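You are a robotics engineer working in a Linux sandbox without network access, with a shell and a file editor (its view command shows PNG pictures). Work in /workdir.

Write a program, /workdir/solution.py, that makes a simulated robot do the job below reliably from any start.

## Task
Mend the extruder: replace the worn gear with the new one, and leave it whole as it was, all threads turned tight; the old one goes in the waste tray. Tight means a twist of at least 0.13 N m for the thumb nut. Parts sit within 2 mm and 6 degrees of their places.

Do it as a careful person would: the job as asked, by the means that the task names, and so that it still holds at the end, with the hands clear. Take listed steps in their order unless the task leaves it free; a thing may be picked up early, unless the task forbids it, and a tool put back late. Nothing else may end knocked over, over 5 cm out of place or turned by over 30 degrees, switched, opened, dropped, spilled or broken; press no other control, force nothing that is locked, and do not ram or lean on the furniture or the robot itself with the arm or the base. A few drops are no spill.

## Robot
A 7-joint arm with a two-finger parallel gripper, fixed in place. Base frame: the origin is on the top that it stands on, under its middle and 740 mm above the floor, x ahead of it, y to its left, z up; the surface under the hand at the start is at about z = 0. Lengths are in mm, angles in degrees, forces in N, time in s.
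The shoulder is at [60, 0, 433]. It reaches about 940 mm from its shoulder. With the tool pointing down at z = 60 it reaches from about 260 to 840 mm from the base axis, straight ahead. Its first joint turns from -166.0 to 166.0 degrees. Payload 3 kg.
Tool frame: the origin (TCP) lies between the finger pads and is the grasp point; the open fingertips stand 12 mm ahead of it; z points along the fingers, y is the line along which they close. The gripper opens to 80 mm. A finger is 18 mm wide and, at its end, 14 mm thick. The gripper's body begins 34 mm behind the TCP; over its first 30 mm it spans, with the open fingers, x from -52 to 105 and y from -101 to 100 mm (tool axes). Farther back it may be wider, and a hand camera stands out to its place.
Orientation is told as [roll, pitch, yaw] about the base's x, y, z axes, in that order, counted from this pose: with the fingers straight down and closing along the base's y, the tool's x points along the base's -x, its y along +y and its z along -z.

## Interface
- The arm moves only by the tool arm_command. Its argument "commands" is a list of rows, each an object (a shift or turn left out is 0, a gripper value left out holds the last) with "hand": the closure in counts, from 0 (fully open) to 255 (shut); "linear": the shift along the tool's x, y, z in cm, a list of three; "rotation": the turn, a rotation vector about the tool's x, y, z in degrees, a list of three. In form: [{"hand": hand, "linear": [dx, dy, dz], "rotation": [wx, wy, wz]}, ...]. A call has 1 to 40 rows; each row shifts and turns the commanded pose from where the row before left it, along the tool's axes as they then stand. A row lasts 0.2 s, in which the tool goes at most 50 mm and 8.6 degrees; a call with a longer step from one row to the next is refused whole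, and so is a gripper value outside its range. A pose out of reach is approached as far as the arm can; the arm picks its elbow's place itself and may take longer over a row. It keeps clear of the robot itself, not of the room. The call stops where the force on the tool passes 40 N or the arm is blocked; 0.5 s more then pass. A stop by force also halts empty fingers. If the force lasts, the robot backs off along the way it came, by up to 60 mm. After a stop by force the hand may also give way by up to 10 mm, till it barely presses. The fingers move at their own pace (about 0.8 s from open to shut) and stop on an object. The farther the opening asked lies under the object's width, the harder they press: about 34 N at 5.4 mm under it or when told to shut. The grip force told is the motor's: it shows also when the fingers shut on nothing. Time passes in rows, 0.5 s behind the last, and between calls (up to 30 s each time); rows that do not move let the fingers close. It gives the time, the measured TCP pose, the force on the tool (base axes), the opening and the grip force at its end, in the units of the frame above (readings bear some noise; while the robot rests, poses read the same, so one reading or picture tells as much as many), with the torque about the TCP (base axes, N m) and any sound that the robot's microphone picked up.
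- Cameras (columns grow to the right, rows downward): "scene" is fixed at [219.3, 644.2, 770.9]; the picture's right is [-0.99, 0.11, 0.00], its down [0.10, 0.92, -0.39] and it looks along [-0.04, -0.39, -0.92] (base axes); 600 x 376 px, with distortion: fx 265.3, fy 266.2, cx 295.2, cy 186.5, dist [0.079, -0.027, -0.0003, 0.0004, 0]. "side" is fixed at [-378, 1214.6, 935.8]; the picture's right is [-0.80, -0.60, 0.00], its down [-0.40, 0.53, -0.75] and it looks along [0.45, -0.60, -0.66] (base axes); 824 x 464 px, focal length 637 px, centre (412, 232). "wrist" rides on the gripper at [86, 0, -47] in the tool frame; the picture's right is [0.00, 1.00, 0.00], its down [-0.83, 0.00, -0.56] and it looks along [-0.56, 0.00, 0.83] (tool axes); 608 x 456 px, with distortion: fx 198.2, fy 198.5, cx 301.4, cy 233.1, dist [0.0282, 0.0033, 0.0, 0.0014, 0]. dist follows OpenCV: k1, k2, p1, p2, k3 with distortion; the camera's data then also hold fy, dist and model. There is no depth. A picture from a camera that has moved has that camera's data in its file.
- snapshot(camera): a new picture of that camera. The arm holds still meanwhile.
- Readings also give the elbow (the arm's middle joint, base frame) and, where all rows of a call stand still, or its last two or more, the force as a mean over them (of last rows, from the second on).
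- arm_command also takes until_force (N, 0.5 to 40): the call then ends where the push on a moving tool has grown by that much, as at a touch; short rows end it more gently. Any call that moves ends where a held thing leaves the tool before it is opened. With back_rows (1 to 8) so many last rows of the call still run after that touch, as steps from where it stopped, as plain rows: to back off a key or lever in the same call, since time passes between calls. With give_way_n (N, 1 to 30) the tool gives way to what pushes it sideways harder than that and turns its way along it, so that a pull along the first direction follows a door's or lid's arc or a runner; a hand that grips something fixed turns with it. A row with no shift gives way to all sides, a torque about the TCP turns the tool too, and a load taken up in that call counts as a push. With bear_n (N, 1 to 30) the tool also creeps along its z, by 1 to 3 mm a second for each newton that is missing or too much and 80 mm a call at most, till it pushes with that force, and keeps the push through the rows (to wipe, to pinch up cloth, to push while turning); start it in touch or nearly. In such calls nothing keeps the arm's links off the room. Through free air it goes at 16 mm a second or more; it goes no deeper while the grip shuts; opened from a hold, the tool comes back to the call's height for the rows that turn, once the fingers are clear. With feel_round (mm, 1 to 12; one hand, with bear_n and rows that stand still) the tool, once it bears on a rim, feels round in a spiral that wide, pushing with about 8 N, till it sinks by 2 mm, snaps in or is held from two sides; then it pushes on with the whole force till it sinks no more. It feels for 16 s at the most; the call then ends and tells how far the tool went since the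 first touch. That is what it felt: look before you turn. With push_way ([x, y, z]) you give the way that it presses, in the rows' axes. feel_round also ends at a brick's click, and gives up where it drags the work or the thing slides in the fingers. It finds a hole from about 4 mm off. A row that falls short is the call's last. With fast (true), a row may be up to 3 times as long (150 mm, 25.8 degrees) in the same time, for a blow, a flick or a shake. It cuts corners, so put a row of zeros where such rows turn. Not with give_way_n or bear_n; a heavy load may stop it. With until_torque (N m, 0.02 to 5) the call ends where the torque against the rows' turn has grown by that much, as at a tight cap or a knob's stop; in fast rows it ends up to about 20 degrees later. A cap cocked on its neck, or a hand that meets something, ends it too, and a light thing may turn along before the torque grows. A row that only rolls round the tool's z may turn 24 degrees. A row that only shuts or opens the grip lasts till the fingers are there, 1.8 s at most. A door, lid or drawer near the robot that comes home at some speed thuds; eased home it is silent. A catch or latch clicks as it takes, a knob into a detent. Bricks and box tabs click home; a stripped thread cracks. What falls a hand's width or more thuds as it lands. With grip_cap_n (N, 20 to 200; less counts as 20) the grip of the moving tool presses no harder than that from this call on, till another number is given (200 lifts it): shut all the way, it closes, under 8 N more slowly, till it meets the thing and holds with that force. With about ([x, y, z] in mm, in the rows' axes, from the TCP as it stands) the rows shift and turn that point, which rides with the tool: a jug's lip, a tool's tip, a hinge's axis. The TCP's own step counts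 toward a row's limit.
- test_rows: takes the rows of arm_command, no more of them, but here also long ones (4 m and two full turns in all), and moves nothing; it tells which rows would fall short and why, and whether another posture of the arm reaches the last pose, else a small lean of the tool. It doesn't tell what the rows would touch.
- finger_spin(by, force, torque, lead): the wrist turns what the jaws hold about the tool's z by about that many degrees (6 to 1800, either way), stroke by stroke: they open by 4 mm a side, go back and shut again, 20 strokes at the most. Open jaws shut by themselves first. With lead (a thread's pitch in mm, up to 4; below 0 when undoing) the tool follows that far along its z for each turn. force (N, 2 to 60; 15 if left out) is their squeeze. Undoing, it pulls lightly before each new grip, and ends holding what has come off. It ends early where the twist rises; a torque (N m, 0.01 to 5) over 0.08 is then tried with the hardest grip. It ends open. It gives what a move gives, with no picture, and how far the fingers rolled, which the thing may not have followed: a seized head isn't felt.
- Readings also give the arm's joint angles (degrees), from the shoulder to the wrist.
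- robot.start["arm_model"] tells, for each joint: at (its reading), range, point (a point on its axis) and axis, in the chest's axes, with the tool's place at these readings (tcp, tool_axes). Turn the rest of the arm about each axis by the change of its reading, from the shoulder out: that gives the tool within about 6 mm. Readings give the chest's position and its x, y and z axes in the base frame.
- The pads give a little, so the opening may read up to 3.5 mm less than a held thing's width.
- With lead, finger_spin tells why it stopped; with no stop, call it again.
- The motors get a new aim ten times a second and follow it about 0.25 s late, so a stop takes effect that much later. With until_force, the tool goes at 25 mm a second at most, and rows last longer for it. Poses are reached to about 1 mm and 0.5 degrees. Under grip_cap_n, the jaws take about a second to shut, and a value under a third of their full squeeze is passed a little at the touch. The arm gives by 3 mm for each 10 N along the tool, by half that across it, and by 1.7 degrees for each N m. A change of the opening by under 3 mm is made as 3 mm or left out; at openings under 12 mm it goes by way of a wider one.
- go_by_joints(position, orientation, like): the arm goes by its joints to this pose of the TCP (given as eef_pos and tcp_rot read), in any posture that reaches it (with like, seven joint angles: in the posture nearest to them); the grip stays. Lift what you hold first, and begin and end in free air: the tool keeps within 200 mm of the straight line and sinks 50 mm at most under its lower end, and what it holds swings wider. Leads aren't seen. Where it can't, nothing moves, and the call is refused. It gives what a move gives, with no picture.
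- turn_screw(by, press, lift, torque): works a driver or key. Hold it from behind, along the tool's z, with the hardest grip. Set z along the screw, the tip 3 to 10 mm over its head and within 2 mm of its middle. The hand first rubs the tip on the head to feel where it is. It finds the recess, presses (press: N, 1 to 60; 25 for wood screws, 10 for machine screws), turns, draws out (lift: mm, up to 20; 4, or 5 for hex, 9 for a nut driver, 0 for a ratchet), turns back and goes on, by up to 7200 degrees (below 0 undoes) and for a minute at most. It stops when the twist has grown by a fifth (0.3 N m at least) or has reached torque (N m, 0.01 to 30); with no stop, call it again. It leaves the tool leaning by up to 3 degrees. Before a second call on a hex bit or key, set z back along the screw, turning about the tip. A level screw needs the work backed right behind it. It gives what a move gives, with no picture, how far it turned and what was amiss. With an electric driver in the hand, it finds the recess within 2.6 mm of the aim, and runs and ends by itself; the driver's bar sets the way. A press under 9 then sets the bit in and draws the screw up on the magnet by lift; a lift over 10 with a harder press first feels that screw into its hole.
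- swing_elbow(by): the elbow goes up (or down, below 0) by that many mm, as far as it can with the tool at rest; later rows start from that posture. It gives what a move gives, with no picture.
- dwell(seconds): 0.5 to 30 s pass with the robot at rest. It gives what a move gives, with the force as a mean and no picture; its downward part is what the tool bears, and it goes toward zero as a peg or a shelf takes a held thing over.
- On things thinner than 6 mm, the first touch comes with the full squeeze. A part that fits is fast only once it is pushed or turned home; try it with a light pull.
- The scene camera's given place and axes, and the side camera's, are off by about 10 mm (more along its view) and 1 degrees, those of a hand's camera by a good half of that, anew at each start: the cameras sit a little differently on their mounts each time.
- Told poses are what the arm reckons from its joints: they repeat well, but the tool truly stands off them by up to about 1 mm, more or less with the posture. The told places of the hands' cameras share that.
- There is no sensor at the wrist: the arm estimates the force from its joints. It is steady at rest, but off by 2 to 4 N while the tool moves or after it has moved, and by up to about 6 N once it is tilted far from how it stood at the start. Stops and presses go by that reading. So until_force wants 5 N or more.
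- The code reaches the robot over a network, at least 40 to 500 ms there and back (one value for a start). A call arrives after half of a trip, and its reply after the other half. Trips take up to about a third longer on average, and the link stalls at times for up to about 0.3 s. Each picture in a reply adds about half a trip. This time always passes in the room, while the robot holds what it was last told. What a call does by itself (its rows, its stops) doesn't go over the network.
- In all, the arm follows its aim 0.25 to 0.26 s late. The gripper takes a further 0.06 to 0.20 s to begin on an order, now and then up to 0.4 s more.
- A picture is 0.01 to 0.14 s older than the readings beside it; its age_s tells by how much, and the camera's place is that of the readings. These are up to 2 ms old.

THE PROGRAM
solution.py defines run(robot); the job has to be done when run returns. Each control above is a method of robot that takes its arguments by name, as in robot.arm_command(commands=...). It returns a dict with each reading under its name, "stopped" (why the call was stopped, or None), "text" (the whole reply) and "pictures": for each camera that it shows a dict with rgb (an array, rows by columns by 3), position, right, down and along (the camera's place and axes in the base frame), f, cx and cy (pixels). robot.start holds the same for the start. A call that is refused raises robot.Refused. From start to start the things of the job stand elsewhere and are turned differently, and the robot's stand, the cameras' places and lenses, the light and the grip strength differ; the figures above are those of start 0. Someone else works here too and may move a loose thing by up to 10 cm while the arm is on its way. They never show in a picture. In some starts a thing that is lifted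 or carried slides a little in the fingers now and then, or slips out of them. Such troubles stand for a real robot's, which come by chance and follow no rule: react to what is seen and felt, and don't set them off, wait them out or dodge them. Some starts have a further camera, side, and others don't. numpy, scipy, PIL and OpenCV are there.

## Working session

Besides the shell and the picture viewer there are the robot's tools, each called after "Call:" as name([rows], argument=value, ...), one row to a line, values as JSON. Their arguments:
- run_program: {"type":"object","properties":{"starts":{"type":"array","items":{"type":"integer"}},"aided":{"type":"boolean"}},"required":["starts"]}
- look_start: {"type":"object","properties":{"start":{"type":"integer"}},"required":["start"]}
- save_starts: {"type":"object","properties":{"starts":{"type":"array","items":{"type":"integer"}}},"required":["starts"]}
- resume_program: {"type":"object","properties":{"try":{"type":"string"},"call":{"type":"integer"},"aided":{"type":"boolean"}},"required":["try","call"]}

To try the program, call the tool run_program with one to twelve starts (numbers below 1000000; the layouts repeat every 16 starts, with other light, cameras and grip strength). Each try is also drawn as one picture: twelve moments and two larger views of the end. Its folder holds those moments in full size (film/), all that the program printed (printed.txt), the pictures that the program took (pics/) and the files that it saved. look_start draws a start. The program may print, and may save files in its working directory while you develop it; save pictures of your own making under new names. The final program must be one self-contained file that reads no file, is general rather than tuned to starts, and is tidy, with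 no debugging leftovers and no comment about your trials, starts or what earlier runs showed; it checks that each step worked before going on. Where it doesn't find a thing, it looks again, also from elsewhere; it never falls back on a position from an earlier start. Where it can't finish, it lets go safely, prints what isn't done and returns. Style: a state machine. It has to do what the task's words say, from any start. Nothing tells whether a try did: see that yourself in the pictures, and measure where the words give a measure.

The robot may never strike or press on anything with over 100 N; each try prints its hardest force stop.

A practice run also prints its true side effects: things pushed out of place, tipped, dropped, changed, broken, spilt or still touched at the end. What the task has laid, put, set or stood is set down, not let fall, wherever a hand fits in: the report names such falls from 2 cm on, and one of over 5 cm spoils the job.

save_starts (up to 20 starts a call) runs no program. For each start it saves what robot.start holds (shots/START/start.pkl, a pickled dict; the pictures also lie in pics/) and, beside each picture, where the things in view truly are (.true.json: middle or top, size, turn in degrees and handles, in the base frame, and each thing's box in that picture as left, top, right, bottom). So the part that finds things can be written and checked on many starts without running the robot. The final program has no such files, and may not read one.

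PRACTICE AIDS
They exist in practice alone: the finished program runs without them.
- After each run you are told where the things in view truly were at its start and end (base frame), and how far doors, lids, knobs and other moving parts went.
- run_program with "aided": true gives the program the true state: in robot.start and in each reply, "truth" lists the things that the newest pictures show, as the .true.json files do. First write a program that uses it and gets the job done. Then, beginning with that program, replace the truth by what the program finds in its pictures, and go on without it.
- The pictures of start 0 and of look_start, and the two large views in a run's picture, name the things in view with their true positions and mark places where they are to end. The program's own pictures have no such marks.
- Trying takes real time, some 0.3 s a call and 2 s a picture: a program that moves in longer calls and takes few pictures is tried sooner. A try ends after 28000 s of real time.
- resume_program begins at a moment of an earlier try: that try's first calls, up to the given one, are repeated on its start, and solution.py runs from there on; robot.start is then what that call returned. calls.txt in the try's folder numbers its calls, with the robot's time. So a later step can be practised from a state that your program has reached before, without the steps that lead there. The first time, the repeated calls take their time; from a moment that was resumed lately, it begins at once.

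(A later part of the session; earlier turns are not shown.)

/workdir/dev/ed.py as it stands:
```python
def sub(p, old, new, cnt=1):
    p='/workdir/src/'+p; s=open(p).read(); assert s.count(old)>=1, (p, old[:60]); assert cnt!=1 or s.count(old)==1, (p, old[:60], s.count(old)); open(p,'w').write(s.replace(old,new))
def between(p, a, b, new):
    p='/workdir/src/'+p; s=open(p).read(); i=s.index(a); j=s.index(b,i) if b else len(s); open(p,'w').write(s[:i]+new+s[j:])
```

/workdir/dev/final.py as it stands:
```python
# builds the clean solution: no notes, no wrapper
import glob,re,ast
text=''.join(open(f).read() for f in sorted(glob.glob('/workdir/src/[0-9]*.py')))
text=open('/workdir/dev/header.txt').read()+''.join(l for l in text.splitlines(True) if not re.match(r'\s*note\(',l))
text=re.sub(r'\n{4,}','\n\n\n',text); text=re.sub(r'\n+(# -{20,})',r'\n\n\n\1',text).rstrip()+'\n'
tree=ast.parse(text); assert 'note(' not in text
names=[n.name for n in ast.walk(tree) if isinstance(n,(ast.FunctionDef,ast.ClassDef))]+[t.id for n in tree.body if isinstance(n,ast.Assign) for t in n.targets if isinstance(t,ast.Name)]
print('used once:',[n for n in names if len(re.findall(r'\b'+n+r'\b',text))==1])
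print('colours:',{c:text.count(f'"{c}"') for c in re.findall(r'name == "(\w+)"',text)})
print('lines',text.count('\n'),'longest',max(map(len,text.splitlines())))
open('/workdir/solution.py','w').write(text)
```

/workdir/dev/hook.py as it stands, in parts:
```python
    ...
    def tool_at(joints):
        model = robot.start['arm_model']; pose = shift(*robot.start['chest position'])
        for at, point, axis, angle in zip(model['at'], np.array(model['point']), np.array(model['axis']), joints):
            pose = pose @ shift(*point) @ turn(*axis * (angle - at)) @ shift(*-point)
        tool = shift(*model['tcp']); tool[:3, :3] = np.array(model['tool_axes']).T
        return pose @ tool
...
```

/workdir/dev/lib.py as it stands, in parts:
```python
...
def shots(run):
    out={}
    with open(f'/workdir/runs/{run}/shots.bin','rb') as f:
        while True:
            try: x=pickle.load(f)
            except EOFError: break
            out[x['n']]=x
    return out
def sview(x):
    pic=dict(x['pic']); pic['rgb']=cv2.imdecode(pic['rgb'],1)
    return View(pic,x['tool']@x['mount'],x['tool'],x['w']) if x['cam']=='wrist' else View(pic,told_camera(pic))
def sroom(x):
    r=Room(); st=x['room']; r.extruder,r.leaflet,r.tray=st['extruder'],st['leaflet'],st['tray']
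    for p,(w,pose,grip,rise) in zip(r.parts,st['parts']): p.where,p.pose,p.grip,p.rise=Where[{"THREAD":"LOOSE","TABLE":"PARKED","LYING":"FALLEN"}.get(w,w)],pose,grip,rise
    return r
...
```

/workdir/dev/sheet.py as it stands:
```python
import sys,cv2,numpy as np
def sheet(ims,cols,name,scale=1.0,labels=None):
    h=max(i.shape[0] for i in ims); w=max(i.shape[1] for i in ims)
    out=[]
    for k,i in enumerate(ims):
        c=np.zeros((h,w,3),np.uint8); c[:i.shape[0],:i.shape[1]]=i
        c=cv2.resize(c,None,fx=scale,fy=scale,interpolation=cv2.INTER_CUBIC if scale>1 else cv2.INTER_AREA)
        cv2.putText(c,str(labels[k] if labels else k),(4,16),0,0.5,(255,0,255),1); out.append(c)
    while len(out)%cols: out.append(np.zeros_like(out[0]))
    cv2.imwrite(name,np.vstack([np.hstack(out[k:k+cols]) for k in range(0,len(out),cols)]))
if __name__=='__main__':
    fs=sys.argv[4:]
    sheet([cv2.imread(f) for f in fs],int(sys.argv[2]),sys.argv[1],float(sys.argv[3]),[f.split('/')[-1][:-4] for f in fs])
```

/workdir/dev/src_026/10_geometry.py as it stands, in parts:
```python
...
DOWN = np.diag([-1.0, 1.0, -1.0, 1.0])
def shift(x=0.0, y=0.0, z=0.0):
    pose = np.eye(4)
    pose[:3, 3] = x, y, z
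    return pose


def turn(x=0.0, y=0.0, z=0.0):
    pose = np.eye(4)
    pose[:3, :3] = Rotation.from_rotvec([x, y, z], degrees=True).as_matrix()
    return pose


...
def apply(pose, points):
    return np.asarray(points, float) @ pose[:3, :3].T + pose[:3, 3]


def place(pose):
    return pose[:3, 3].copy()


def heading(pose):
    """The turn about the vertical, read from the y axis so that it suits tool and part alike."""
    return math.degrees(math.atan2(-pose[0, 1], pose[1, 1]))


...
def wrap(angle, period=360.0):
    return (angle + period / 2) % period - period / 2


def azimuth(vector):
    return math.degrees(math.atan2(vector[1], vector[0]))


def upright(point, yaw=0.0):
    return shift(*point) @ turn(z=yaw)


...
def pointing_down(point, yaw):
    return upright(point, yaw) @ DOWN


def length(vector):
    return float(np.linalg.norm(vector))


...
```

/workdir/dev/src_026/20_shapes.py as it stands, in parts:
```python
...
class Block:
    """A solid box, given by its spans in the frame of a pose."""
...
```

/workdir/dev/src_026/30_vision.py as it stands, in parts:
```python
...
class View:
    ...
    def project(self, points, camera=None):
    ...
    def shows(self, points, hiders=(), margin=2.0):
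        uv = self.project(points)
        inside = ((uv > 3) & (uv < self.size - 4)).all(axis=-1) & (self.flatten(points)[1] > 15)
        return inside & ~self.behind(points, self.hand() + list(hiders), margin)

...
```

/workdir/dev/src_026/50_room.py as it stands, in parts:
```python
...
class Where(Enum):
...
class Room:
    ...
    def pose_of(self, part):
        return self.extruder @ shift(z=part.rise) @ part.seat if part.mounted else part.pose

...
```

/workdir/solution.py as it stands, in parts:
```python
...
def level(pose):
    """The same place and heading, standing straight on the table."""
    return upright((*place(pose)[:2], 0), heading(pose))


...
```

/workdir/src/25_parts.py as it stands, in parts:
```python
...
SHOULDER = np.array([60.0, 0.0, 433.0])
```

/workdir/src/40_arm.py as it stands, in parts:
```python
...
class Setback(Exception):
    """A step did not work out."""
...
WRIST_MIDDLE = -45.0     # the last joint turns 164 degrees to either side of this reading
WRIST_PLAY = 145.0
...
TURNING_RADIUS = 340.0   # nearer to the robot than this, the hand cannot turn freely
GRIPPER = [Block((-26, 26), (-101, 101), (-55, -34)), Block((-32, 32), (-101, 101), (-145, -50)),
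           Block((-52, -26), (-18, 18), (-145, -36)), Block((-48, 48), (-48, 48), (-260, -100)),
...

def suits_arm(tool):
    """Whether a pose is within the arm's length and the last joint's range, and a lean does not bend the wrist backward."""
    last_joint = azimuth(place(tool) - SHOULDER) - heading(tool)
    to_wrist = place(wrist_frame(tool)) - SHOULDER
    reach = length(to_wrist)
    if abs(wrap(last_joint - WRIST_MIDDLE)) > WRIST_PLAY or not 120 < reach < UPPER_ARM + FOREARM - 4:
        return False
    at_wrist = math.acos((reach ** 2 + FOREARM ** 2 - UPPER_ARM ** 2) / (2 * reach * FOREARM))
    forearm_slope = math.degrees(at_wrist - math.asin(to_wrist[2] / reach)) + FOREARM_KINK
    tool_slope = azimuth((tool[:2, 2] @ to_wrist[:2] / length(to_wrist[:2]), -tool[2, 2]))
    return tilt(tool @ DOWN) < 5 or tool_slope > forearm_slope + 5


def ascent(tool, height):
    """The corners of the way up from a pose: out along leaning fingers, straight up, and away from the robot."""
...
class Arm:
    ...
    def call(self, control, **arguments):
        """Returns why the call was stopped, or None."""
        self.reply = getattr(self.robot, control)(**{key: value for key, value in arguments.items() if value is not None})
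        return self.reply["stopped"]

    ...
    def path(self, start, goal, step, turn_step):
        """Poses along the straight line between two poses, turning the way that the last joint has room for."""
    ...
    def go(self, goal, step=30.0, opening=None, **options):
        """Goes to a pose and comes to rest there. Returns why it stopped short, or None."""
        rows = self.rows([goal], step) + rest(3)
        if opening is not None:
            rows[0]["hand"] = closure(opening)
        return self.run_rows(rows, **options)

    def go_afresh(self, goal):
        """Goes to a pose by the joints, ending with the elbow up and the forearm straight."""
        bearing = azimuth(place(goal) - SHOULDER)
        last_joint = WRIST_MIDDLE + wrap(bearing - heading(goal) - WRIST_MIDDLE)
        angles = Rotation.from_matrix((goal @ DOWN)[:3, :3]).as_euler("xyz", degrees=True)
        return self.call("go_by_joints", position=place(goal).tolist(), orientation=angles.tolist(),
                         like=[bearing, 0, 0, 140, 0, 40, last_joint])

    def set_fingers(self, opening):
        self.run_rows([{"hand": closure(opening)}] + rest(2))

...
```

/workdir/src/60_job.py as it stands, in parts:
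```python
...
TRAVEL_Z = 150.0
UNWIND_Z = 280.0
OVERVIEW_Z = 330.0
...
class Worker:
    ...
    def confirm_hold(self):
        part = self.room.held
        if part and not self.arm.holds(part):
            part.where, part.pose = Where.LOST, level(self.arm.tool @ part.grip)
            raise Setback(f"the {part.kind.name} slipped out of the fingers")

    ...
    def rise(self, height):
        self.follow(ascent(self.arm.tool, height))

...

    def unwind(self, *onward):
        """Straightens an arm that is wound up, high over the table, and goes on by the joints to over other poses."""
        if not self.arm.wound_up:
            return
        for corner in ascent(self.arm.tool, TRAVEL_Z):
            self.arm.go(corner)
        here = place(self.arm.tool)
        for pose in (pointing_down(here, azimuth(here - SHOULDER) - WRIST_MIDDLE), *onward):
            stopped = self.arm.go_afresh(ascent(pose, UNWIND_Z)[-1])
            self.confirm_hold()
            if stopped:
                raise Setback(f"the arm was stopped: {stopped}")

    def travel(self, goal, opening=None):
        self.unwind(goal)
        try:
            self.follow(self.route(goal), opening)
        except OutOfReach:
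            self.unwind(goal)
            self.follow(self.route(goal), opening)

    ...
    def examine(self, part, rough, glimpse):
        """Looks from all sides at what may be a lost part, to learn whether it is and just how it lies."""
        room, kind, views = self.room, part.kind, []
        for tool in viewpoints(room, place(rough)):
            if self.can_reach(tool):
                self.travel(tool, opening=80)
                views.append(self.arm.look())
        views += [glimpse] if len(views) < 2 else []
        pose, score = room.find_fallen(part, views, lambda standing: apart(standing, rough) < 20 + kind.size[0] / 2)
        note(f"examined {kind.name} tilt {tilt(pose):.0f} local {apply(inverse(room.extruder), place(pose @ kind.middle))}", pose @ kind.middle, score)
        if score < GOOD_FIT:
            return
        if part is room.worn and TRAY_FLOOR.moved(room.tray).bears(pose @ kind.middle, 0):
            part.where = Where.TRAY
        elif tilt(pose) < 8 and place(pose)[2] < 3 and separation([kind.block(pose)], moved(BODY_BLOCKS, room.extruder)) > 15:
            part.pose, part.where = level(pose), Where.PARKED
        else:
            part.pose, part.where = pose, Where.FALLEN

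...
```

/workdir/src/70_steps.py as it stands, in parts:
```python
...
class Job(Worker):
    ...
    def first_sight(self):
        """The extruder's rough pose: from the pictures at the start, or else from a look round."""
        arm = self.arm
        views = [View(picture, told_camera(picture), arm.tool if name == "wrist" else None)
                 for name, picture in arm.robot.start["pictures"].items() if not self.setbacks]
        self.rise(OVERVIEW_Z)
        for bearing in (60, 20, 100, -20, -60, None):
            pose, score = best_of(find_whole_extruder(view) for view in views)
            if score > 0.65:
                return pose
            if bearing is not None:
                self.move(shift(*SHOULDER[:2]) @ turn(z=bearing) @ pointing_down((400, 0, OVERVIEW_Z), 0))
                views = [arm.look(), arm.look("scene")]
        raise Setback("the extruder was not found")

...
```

Call:
run_program(starts=[219], aided=true)

```text
start 219: the program ran to its end; ended at 29 s after 15 calls; force stops 0; side effects: none; picture: runs/034_start219/film.png
truly, at the start (base frame, mm): new gear middle [142.0, 385.0, 11.0], turned -154.0 degrees; gear cover middle [284.0, 475.0, 91.0], turned -90.0 degrees; thumb nut middle [284.0, 541.0, 102.0], turned -90.0 degrees; thumb nut middle [284.0, 409.0, 102.0], turned -90.0 degrees; feed knob middle [284.0, 459.0, 105.0], turned -90.0 degrees; worn gear middle [284.0, 493.0, 75.0], turned -82.0 degrees; scrap top [314.0, 725.0, 4.0], turned -90.0 degrees
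truly, at the end (base frame, mm): new gear middle [142.0, 385.0, 11.0], turned -154.0 degrees; gear cover middle [284.0, 475.0, 91.0], turned -90.0 degrees; thumb nut middle [284.0, 541.0, 102.0], turned -90.0 degrees; thumb nut middle [284.0, 409.0, 102.0], turned -90.0 degrees; feed knob middle [284.0, 459.0, 105.0], turned -90.0 degrees; worn gear middle [284.0, 493.0, 75.0], turned -82.0 degrees; scrap top [314.0, 725.0, 4.0], turned -90.0 degrees; geared extruder middle [279.0, 475.0, 53.0], turned -90.0 degrees; waste tray middle [314.0, 725.0, 13.0], turned -90.0 degrees; leaflet middle [526.0, 551.0, 133.0], turned -95.0 degrees
start [-95.5, 322.0, 275.2] [48.3, -47.9, 75.5, 158.2, 59.7, 56.3, 73.9] [-145.8, -111.9, 660.1] 0.0 None {}
{3: 110, 5: 0} [-424.4, 419.4, 770.9] [48.2, -48.3, 75.2, 109.9, 59.9, 0.8, 73.7] [-147.0, -111.9, 659.0] 2.1 None {}
{3: 60, 5: 0} [-573.3, 32.5, 1070.5] [48.4, -48.3, 74.7, 60.3, 59.0, 0.4, 75.2] [-146.0, -113.0, 660.1] 4.5 None {}
{1: -12, 3: 35} [-176.8, 167.6, 1318.8] [47.0, -12.5, 75.2, 34.6, 61.3, 0.7, 73.9] [-31.1, 19.1, 745.8] 7.2 None {}
{0: 75, 2: 0, 4: 0, 6: -45} [83.3, 86.3, 1369.6] [70.3, -12.1, 3.6, 35.1, 7.0, 0.0, -50.6] [59.9, 14.9, 759.1] 11.7 None {}
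{3: 85} [197.1, 512.6, 1095.2] [74.0, -11.9, 1.0, 84.9, 1.5, -0.2, -46.2] [62.9, 15.0, 758.9] 14.0 None {}
{3: 145, 5: 45} [175.9, 431.6, 353.6] [73.2, -12.2, 1.8, 145.3, 0.6, 44.6, -45.5] [62.0, 14.1, 759.0] 17.0 None {}
work [100.0, 474.3, 200.5] [76.1, 13.4, 8.5, 141.8, -4.3, 25.3, 88.2] [85.1, 151.0, 720.8] 21.5 None {}
work [100.1, 475.6, 200.1] [63.2, 14.5, 20.4, 141.5, -11.9, 25.5, 3.8] [103.9, 150.0, 719.7] 25.1 None {}
work [100.2, 475.0, 200.1] [46.2, 16.9, 36.0, 141.2, -23.4, 26.6, -77.8] [133.1, 146.2, 715.8] 28.7 None {}
```

```bash
cd /workdir; python3 - <<'E'
import sys; sys.path.insert(0,'dev')
from ed import *
sub('40_arm.py','''GRIPPER = [Block((-26''','''CLEAR_BEARING = 100.0    # up to this bearing from the shoulder, the arm is well clear of the stand's pole
UNHOOKING = [{3: 110, 5: 0}, {3: 60}, {1: 0, 3: 35}, {0: 75, 2: 0, 4: 0, 6: WRIST_MIDDLE}, {3: 85}]   # joint: angle
GRIPPER = [Block((-26''')
between('40_arm.py','    def go_afresh(self, goal):','    def set_fingers','''    def tool_at(self, joints):
        model, pose = self.robot.start["arm_model"], shift(*self.robot.start["chest position"])
        for angle, at, point, axis in zip(joints, model["at"], np.array(model["point"]), np.array(model["axis"])):
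            pose = pose @ shift(*point) @ turn(*axis * (angle - at)) @ shift(*-point)
        tool = shift(*model["tcp"])
        tool[:3, :3] = np.transpose(model["tool_axes"])
        return pose @ tool

    def go_by_joints(self, goal, like):
        """Returns whether the arm found a way."""
        angles = Rotation.from_matrix((goal @ DOWN)[:3, :3]).as_euler("xyz", degrees=True)
        try:
            stopped = self.call("go_by_joints", position=place(goal).tolist(), orientation=angles.tolist(), like=like)
        except self.robot.Refused:
            return False
        if stopped:
            raise Setback(f"the arm was stopped: {stopped}")
        return True

    def go_afresh(self, goal):
        """Goes to a pose by the joints, ending with the elbow up and the forearm straight. Returns whether it could."""
        bearing = azimuth(place(goal) - SHOULDER)
        return self.go_by_joints(goal, [bearing, 0, 0, 140, 0, 40, WRIST_MIDDLE + wrist_turn(goal)])

    def free_elbow(self):
        """Raises the elbow; an arm that lies round the pole is stretched out and passed upright over the shoulder."""
        if self.reply["elbow"][0] > SHOULDER[0] - 60:
            self.call("swing_elbow", by=300)
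            return
        for change in UNHOOKING:
            joints = [change.get(joint, angle) for joint, angle in enumerate(self.reply["joint angles"])]
            self.go_by_joints(self.tool_at(joints), joints)

''')
sub('40_arm.py','''def suits_arm(tool):
    """Whether a pose is within the arm's length and the last joint's range, and a lean does not bend the wrist backward."""
    last_joint = azimuth(place(tool) - SHOULDER) - heading(tool)
''','''def wrist_turn(tool):
    """How far from its middle the last joint is at a pose."""
    return wrap(azimuth(place(tool) - SHOULDER) - heading(tool) - WRIST_MIDDLE)


def suits_arm(tool):
    """Whether a pose is within the arm's length and the last joint's range, and a lean does not bend the wrist backward."""
''')
sub('40_arm.py','abs(wrap(last_joint - WRIST_MIDDLE)) > WRIST_PLAY','abs(wrist_turn(tool)) > WRIST_PLAY')
between('60_job.py','    def unwind(self, *onward):','    def travel(','''    def straighten(self):
        """Brings the elbow up and the forearm straight, high over the table and clear of the pole."""
        arm = self.arm
        for corner in ascent(arm.tool, TRAVEL_Z):
            arm.go(corner)
        way = place(arm.tool) - SHOULDER
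        bearing = min(azimuth(way), CLEAR_BEARING)
        spot = apply(upright(SHOULDER, bearing), (length(way[:2]), 0, way[2]))
        yaw = bearing - WRIST_MIDDLE - np.clip(wrist_turn(arm.tool), -120, 120)
        goal = ascent(pointing_down(spot, yaw), UNWIND_Z)[-1]
        if not arm.go_afresh(goal):
            arm.free_elbow()
            arm.go_afresh(goal)
        self.confirm_hold()

    def unwind(self, onward=None):
        """Straightens an arm that is wound up, and then goes on by the joints to over a pose."""
        if self.arm.wound_up:
            self.straighten()
            if onward is not None:
                self.arm.go_afresh(ascent(onward, UNWIND_Z)[-1])
                self.confirm_hold()

''')
sub('70_steps.py','''        self.rise(OVERVIEW_Z)
        for bearing in (60, 20, 100''','''        self.straighten()
        self.rise(OVERVIEW_Z)
        for bearing in (60, 20, 100''')
E
grep -n "unwind\|go_afresh" src/*.py dev/flip.py | cut -c1-140; bash dev/build.sh
```

```text
src/40_arm.py:178:    def go_afresh(self, goal):
src/60_job.py:92:        if not arm.go_afresh(goal):
src/60_job.py:94:            arm.go_afresh(goal)
src/60_job.py:97:    def unwind(self, onward=None):
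src/60_job.py:102:                self.arm.go_afresh(ascent(onward, UNWIND_Z)[-1])
src/60_job.py:106:        self.unwind(goal)
src/60_job.py:110:            self.unwind(goal)
src/60_job.py:115:        self.unwind()
src/70_steps.py:410:        self.unwind()
```

Call:
run_program(starts=[110,219,221,227,220,210], aided=true)

```text
start 110: the program ran to its end; ended at 1122 s after 265 calls; force stops 0; side effects: none; picture: runs/035_start110/film.png
truly, at the start (base frame, mm): new gear middle [45.0, 305.0, 11.0], turned 1.0 degrees; gear cover middle [134.0, 475.0, 91.0], turned -90.0 degrees; thumb nut middle [134.0, 541.0, 102.0], turned -90.0 degrees; thumb nut middle [134.0, 409.0, 102.0], turned -90.0 degrees; feed knob middle [134.0, 459.0, 105.0], turned -90.0 degrees; worn gear middle [134.0, 493.0, 75.0], turned -82.0 degrees; scrap top [164.0, 725.0, 4.0], turned -90.0 degrees; geared extruder middle [129.0, 475.0, 53.0], turned -90.0 degrees
truly, at the end (base frame, mm): new gear middle [133.0, 493.0, 75.0], turned -172.0 degrees; gear cover middle [133.0, 475.0, 91.0], turned -90.0 degrees; thumb nut middle [133.0, 541.0, 102.0], turned 48.0 degrees; thumb nut middle [133.0, 409.0, 102.0], turned 51.0 degrees; feed knob middle [133.0, 459.0, 105.0], turned -90.0 degrees; worn gear middle [164.0, 725.0, 15.0], turned -82.0 degrees; scrap top [164.0, 725.0, 4.0], turned -90.0 degrees; geared extruder middle [128.0, 475.0, 53.0], turned -90.0 degrees; leaflet middle [355.0, 352.0, 133.0], turned -84.0 degrees; waste tray middle [164.0, 725.0, 13.0], turned -90.0 degrees
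The new gear is in, the extruder is together again and the worn gear is in the waste tray.

start 219: the program ran to its end; ended at 1121 s after 286 calls; force stops 0; side effects: none; picture: runs/035_start219/film.png
truly, at the start (base frame, mm): new gear middle [142.0, 385.0, 11.0], turned -154.0 degrees; gear cover middle [284.0, 475.0, 91.0], turned -90.0 degrees; thumb nut middle [284.0, 541.0, 102.0], turned -90.0 degrees; thumb nut middle [284.0, 409.0, 102.0], turned -90.0 degrees; feed knob middle [284.0, 459.0, 105.0], turned -90.0 degrees; worn gear middle [284.0, 493.0, 75.0], turned -82.0 degrees; scrap top [314.0, 725.0, 4.0], turned -90.0 degrees
truly, at the end (base frame, mm): new gear middle [283.0, 493.0, 75.0], turned -143.0 degrees; gear cover middle [282.0, 475.0, 91.0], turned -90.0 degrees; thumb nut middle [282.0, 540.0, 102.0], turned 50.0 degrees; thumb nut middle [283.0, 408.0, 102.0], turned 28.0 degrees; feed knob middle [283.0, 458.0, 105.0], turned -13.0 degrees; worn gear middle [310.0, 717.0, 15.0], turned -81.0 degrees; scrap top [314.0, 725.0, 4.0], turned -90.0 degrees; geared extruder middle [278.0, 474.0, 53.0], turned -90.0 degrees; leaflet middle [526.0, 551.0, 133.0], turned -95.0 degrees; waste tray middle [314.0, 725.0, 13.0], turned -90.0 degrees
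PARK: the feed knob slipped out of the fingers
The new gear is in, the extruder is together again and the worn gear is in the waste tray.

start 221: the program ran to its end; ended at 1251 s after 324 calls; force stops 0; side effects: none; picture: runs/035_start221/film.png
truly, at the start (base frame, mm): new gear middle [15.0, 309.0, 11.0], turned -81.0 degrees; gear cover middle [184.0, 525.0, 91.0], turned -90.0 degrees; thumb nut middle [184.0, 591.0, 102.0], turned -90.0 degrees; thumb nut middle [184.0, 459.0, 102.0], turned -90.0 degrees; feed knob middle [184.0, 509.0, 105.0], turned -90.0 degrees; worn gear middle [184.0, 543.0, 75.0], turned -82.0 degrees; scrap top [214.0, 775.0, 4.0], turned -90.0 degrees; geared extruder middle [179.0, 525.0, 53.0], turned -90.0 degrees
truly, at the end (base frame, mm): new gear middle [182.0, 542.0, 75.0], turned 128.0 degrees; gear cover middle [182.0, 525.0, 91.0], turned -90.0 degrees; thumb nut middle [182.0, 590.0, 102.0], turned 0.0 degrees; thumb nut middle [183.0, 458.0, 102.0], turned 37.0 degrees; feed knob middle [183.0, 508.0, 105.0], turned -145.0 degrees; worn gear middle [208.0, 754.0, 15.0], turned -77.0 degrees; scrap top [214.0, 775.0, 4.0], turned -90.0 degrees; geared extruder middle [177.0, 524.0, 53.0], turned -89.0 degrees; leaflet middle [419.0, 467.0, 133.0], turned -85.0 degrees; waste tray middle [214.0, 775.0, 13.0], turned -90.0 degrees
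PARK: the feed knob slipped out of the fingers
LINE_UP: the thumb nut slipped out of the fingers
The new gear is in, the extruder is together again and the worn gear is in the waste tray.

start 227: the program ran to its end; ended at 1109 s after 283 calls; force stops 0; side effects: none; picture: runs/035_start227/film.png
truly, at the start (base frame, mm): new gear middle [138.0, 349.0, 11.0], turned -145.0 degrees; gear cover middle [134.0, 525.0, 91.0], turned -90.0 degrees; thumb nut middle [134.0, 591.0, 102.0], turned -90.0 degrees; thumb nut middle [134.0, 459.0, 102.0], turned -90.0 degrees; feed knob middle [134.0, 509.0, 105.0], turned -90.0 degrees; worn gear middle [134.0, 543.0, 75.0], turned -83.0 degrees; scrap top [164.0, 775.0, 4.0], turned -90.0 degrees; leaflet middle [380.0, 569.0, 133.0], turned -92.0 degrees
truly, at the end (base frame, mm): new gear middle [133.0, 542.0, 75.0], turned -143.0 degrees; gear cover middle [133.0, 524.0, 91.0], turned -90.0 degrees; thumb nut middle [133.0, 590.0, 102.0], turned 108.0 degrees; thumb nut middle [133.0, 458.0, 102.0], turned 41.0 degrees; feed knob middle [133.0, 508.0, 105.0], turned -90.0 degrees; worn gear middle [163.0, 759.0, 15.0], turned -31.0 degrees; scrap top [164.0, 775.0, 4.0], turned -90.0 degrees; geared extruder middle [128.0, 524.0, 53.0], turned -90.0 degrees; leaflet middle [380.0, 569.0, 133.0], turned -92.0 degrees; waste tray middle [164.0, 775.0, 13.0], turned -90.0 degrees
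PARK: the thumb nut slipped out of the fingers
The new gear is in, the extruder is together again and the worn gear is in the waste tray.

start 220: the program ran to its end; ended at 1123 s after 281 calls; force stops 0; side effects: none; picture: runs/035_start220/film.png
truly, at the start (base frame, mm): new gear middle [418.0, 108.0, 11.0], turned 21.0 degrees; gear cover middle [607.0, 206.0, 91.0], turned -135.0 degrees; thumb nut middle [654.0, 252.0, 102.0], turned -135.0 degrees; thumb nut middle [561.0, 159.0, 102.0], turned -135.0 degrees; feed knob middle [596.0, 194.0, 105.0], turned -135.0 degrees; worn gear middle [620.0, 219.0, 75.0], turned -128.0 degrees; scrap top [805.0, 361.0, 4.0], turned -135.0 degrees; leaflet middle [730.0, 2.0, 133.0], turned -147.0 degrees
truly, at the end (base frame, mm): new gear middle [619.0, 218.0, 75.0], turned 8.0 degrees; gear cover middle [607.0, 206.0, 91.0], turned -135.0 degrees; thumb nut middle [653.0, 252.0, 102.0], turned 32.0 degrees; thumb nut middle [559.0, 159.0, 102.0], turned -2.0 degrees; feed knob middle [595.0, 194.0, 105.0], turned -135.0 degrees; worn gear middle [790.0, 357.0, 15.0], turned -126.0 degrees; scrap top [805.0, 361.0, 4.0], turned -135.0 degrees; geared extruder middle [603.0, 209.0, 53.0], turned -135.0 degrees; leaflet middle [730.0, 2.0, 133.0], turned -147.0 degrees; waste tray middle [805.0, 361.0, 13.0], turned -135.0 degrees
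PARK: the gear cover slipped out of the fingers
The new gear is in, the extruder is together again and the worn gear is in the waste tray.

start 210: the program ran to its end; ended at 1087 s after 268 calls; force stops 0; side effects: none; picture: runs/035_start210/film.png
truly, at the start (base frame, mm): new gear middle [-1.0, 390.0, 11.0], turned 79.0 degrees; gear cover middle [184.0, 525.0, 91.0], turned -90.0 degrees; thumb nut middle [184.0, 591.0, 102.0], turned -90.0 degrees; thumb nut middle [184.0, 459.0, 102.0], turned -90.0 degrees; feed knob middle [184.0, 509.0, 105.0], turned -90.0 degrees; worn gear middle [184.0, 543.0, 75.0], turned -83.0 degrees; scrap top [214.0, 775.0, 4.0], turned -90.0 degrees; leaflet middle [385.0, 415.0, 133.0], turned -87.0 degrees
truly, at the end (base frame, mm): new gear middle [182.0, 542.0, 75.0], turned 83.0 degrees; gear cover middle [182.0, 525.0, 91.0], turned -90.0 degrees; thumb nut middle [182.0, 590.0, 102.0], turned 49.0 degrees; thumb nut middle [183.0, 458.0, 102.0], turned 44.0 degrees; feed knob middle [183.0, 508.0, 105.0], turned -89.0 degrees; worn gear middle [208.0, 753.0, 15.0], turned -82.0 degrees; scrap top [214.0, 775.0, 4.0], turned -90.0 degrees; geared extruder middle [177.0, 524.0, 53.0], turned -90.0 degrees; leaflet middle [385.0, 415.0, 133.0], turned -87.0 degrees; waste tray middle [214.0, 775.0, 13.0], turned -90.0 degrees
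The new gear is in, the extruder is together again and the worn gear is in the waste tray.
```

```bash
cd /workdir; cp -r src dev/src_035; cat dev/st.sh; bash dev/st.sh 035_start219 035_start221 035_start227 035_start220 2>&1 | cut -c1-170 | head -90; for r in runs/035_*; do echo $r $(grep -c 'go_' $r/log.txt) $(grep -o ' E [0-9]*' $r/log.txt | sort -k2 -n | head -1) $(grep -c 'leant\|hardest' $r/log.txt); done
```

```text
#!/bin/bash
# the recovery story of a run
python3 - "$@" <<'P'
import re,sys
for run in sys.argv[1:]:
    print('---',run); n=0; out=[]; est=''
    for l in open(f'/workdir/runs/{run}/log.txt'):
        m=re.match(r'#(\d+)',l)
        if m: n=m[1]
        I=lambda s:','.join(str(round(float(v))) for v in s.split())
        if l.startswith('DROP'): out.append('\n'+f'#{n} '+re.sub(r' at .*','',l.strip())+':')
        elif l.startswith('!!') and 'slipped' not in l or 'Error' in l: out.append(f'!!#{n} {l.strip()[3:60]};')
        elif 'slipped' in l: out.append('slip;')
        elif m:=re.search(r'examined .* tilt (\d+) local \[(.*?)\].* (\S+)$',l): out.append(f'#{n} seen {m[1]}° ({I(m[2])}) {m[3]}' if float(m[3]) else f'#{n} seen nothing;'); est=m
        elif m:=re.search(r'true tilt (\d+) local \[(.*?)\] -> (\w)',l):
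            d=max(abs(float(a)-float(b)) for a,b in zip(m[2].split(),est[2].split()))
            out.append((f'[TRUE {m[1]}° ({I(m[2])})]' if d>2.5 or abs(int(m[1])-int(est[1]))>8 else '')+m[3]+';')
        elif m:=re.search(r'stance lean ([1-9]\d*) part (\d+)',l): out.append(f'set {m[1]}/{m[2]};')
        elif m:=re.search(r'nudge press (\d+) lean (\d+)',l): out.append(f'NUDGE {m[1]}/{m[2]};')
        elif re.match(r'#\d+ go_', l): out.append('unwind;')
        elif 'leant' in l: out.append('LEANT;')
        elif 'on axis feed knob' in l and prev.startswith('    track') and push: out.append('refit '+l.split()[-2][:4]+';')
        if l.startswith('=='): push='PUSH_HOME' in l
        prev=l
    print(*out)
P
--- 035_start219
unwind; unwind; unwind; unwind; unwind; unwind; slip; #55 seen 0° (0,-195,8) 0.99 refit 0.49;
--- 035_start221
unwind; slip; #48 seen 0° (1,-194,8) 0.99 unwind; unwind; slip; #253 seen 1° (-76,-171,8) 0.81 refit 0.55;
--- 035_start227
unwind; slip; #97 seen 1° (80,-193,7) 0.82 refit 0.28;
--- 035_start220
unwind; set 1/0; slip; #115 seen 0° (-220,-195,5) 0.82 refit -0.0;
runs/035_start110 3 E 191 0
runs/035_start210 1 E 225 0
runs/035_start219 6 E 201 0
runs/035_start220 1 E 309 0
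runs/035_start221 3 E 162 0
runs/035_start227 1 E 197 0
```

```bash
cd /workdir/dev; cat > t46.py <<'E'
from lib import *
ims=[]
for run in ('035_start210','035_start110'):
    S=shots(run); n=0
    for k,x in S.items():
        room=sroom(x)
        if room.extruder is None: continue
        p=room.knob
        if p.where in (Where.SEAT,Where.PARKED):
            v=sview(x); c=place(room.pose_of(p))+[0,0,10]; d=length(c-place(v.pose))
            if d<135 and v.shows(c[None])[0] and n<4:
                uv=v.project(c).astype(int); im=cv2.imdecode(x['pic']['rgb'],1)[...,::-1]
                im=cv2.copyMakeBorder(im,40,40,40,40,0)[uv[1]:uv[1]+80,uv[0]:uv[0]+80]
                ims.append(cv2.resize(im,None,fx=3.5,fy=3.5,interpolation=cv2.INTER_CUBIC)); n+=1
ims+= [ims[0]*0]*(8-len(ims))
cv2.imwrite('/workdir/v/a.png',np.vstack([np.hstack(ims[:4]),np.hstack(ims[4:8])]))
E
python3 t46.py
```

```text
(no output)
```

View /workdir/v/a.png

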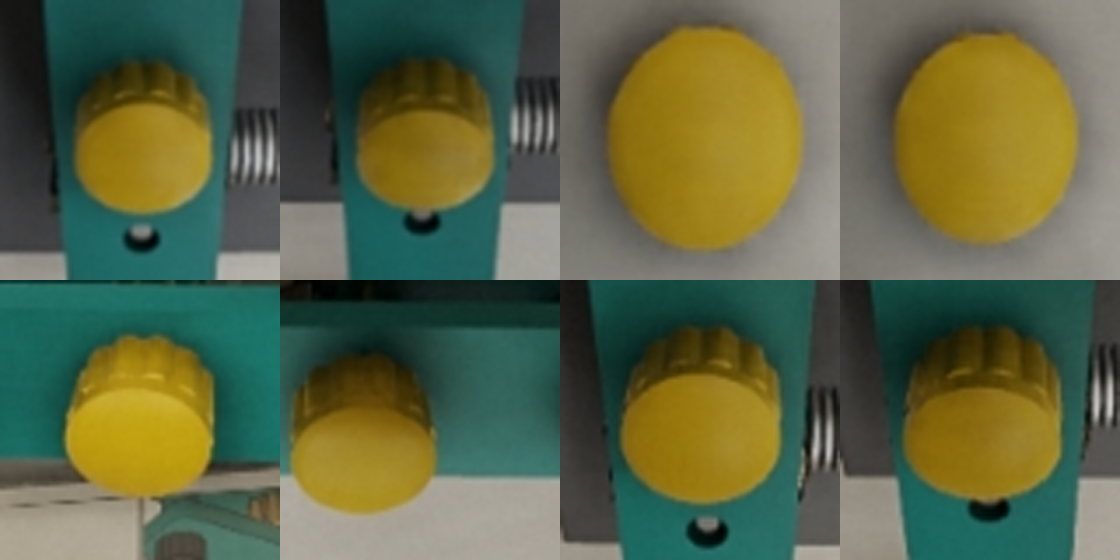

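```bash
cd /workdir; python3 - <<'E'
import sys; sys.path.insert(0,'dev')
from ed import *
sub('60_job.py','''            part.pose, part.where = level(pose), Where.PARKED
''','''            part.pose, part.where = upright((*place(pose)[:2], 0), heading(pose if kind.period else part.pose)), Where.PARKED
''')
E
python3 dev/final.py; cp solution.py dev/solution_036.py; cp -r src dev/src_036
```

```text
used once: ['survey', 'choose', 'seek', 'take_hold', 'unscrew', 'lift_off', 'discard', 'pick_up', 'line_up', 'push_home', 'screw_on', 'tighten', 'inspect']
colours: {'teal': 10, 'yellow': 6, 'brass': 4, 'orange': 3, 'red': 3, 'beige': 3, 'black': 5, 'dim': 3, 'soot': 2, 'shade': 2, 'dark': 2, 'grey': 2, 'pale': 3, 'wrist': 4}
lines 1965 longest 136
```

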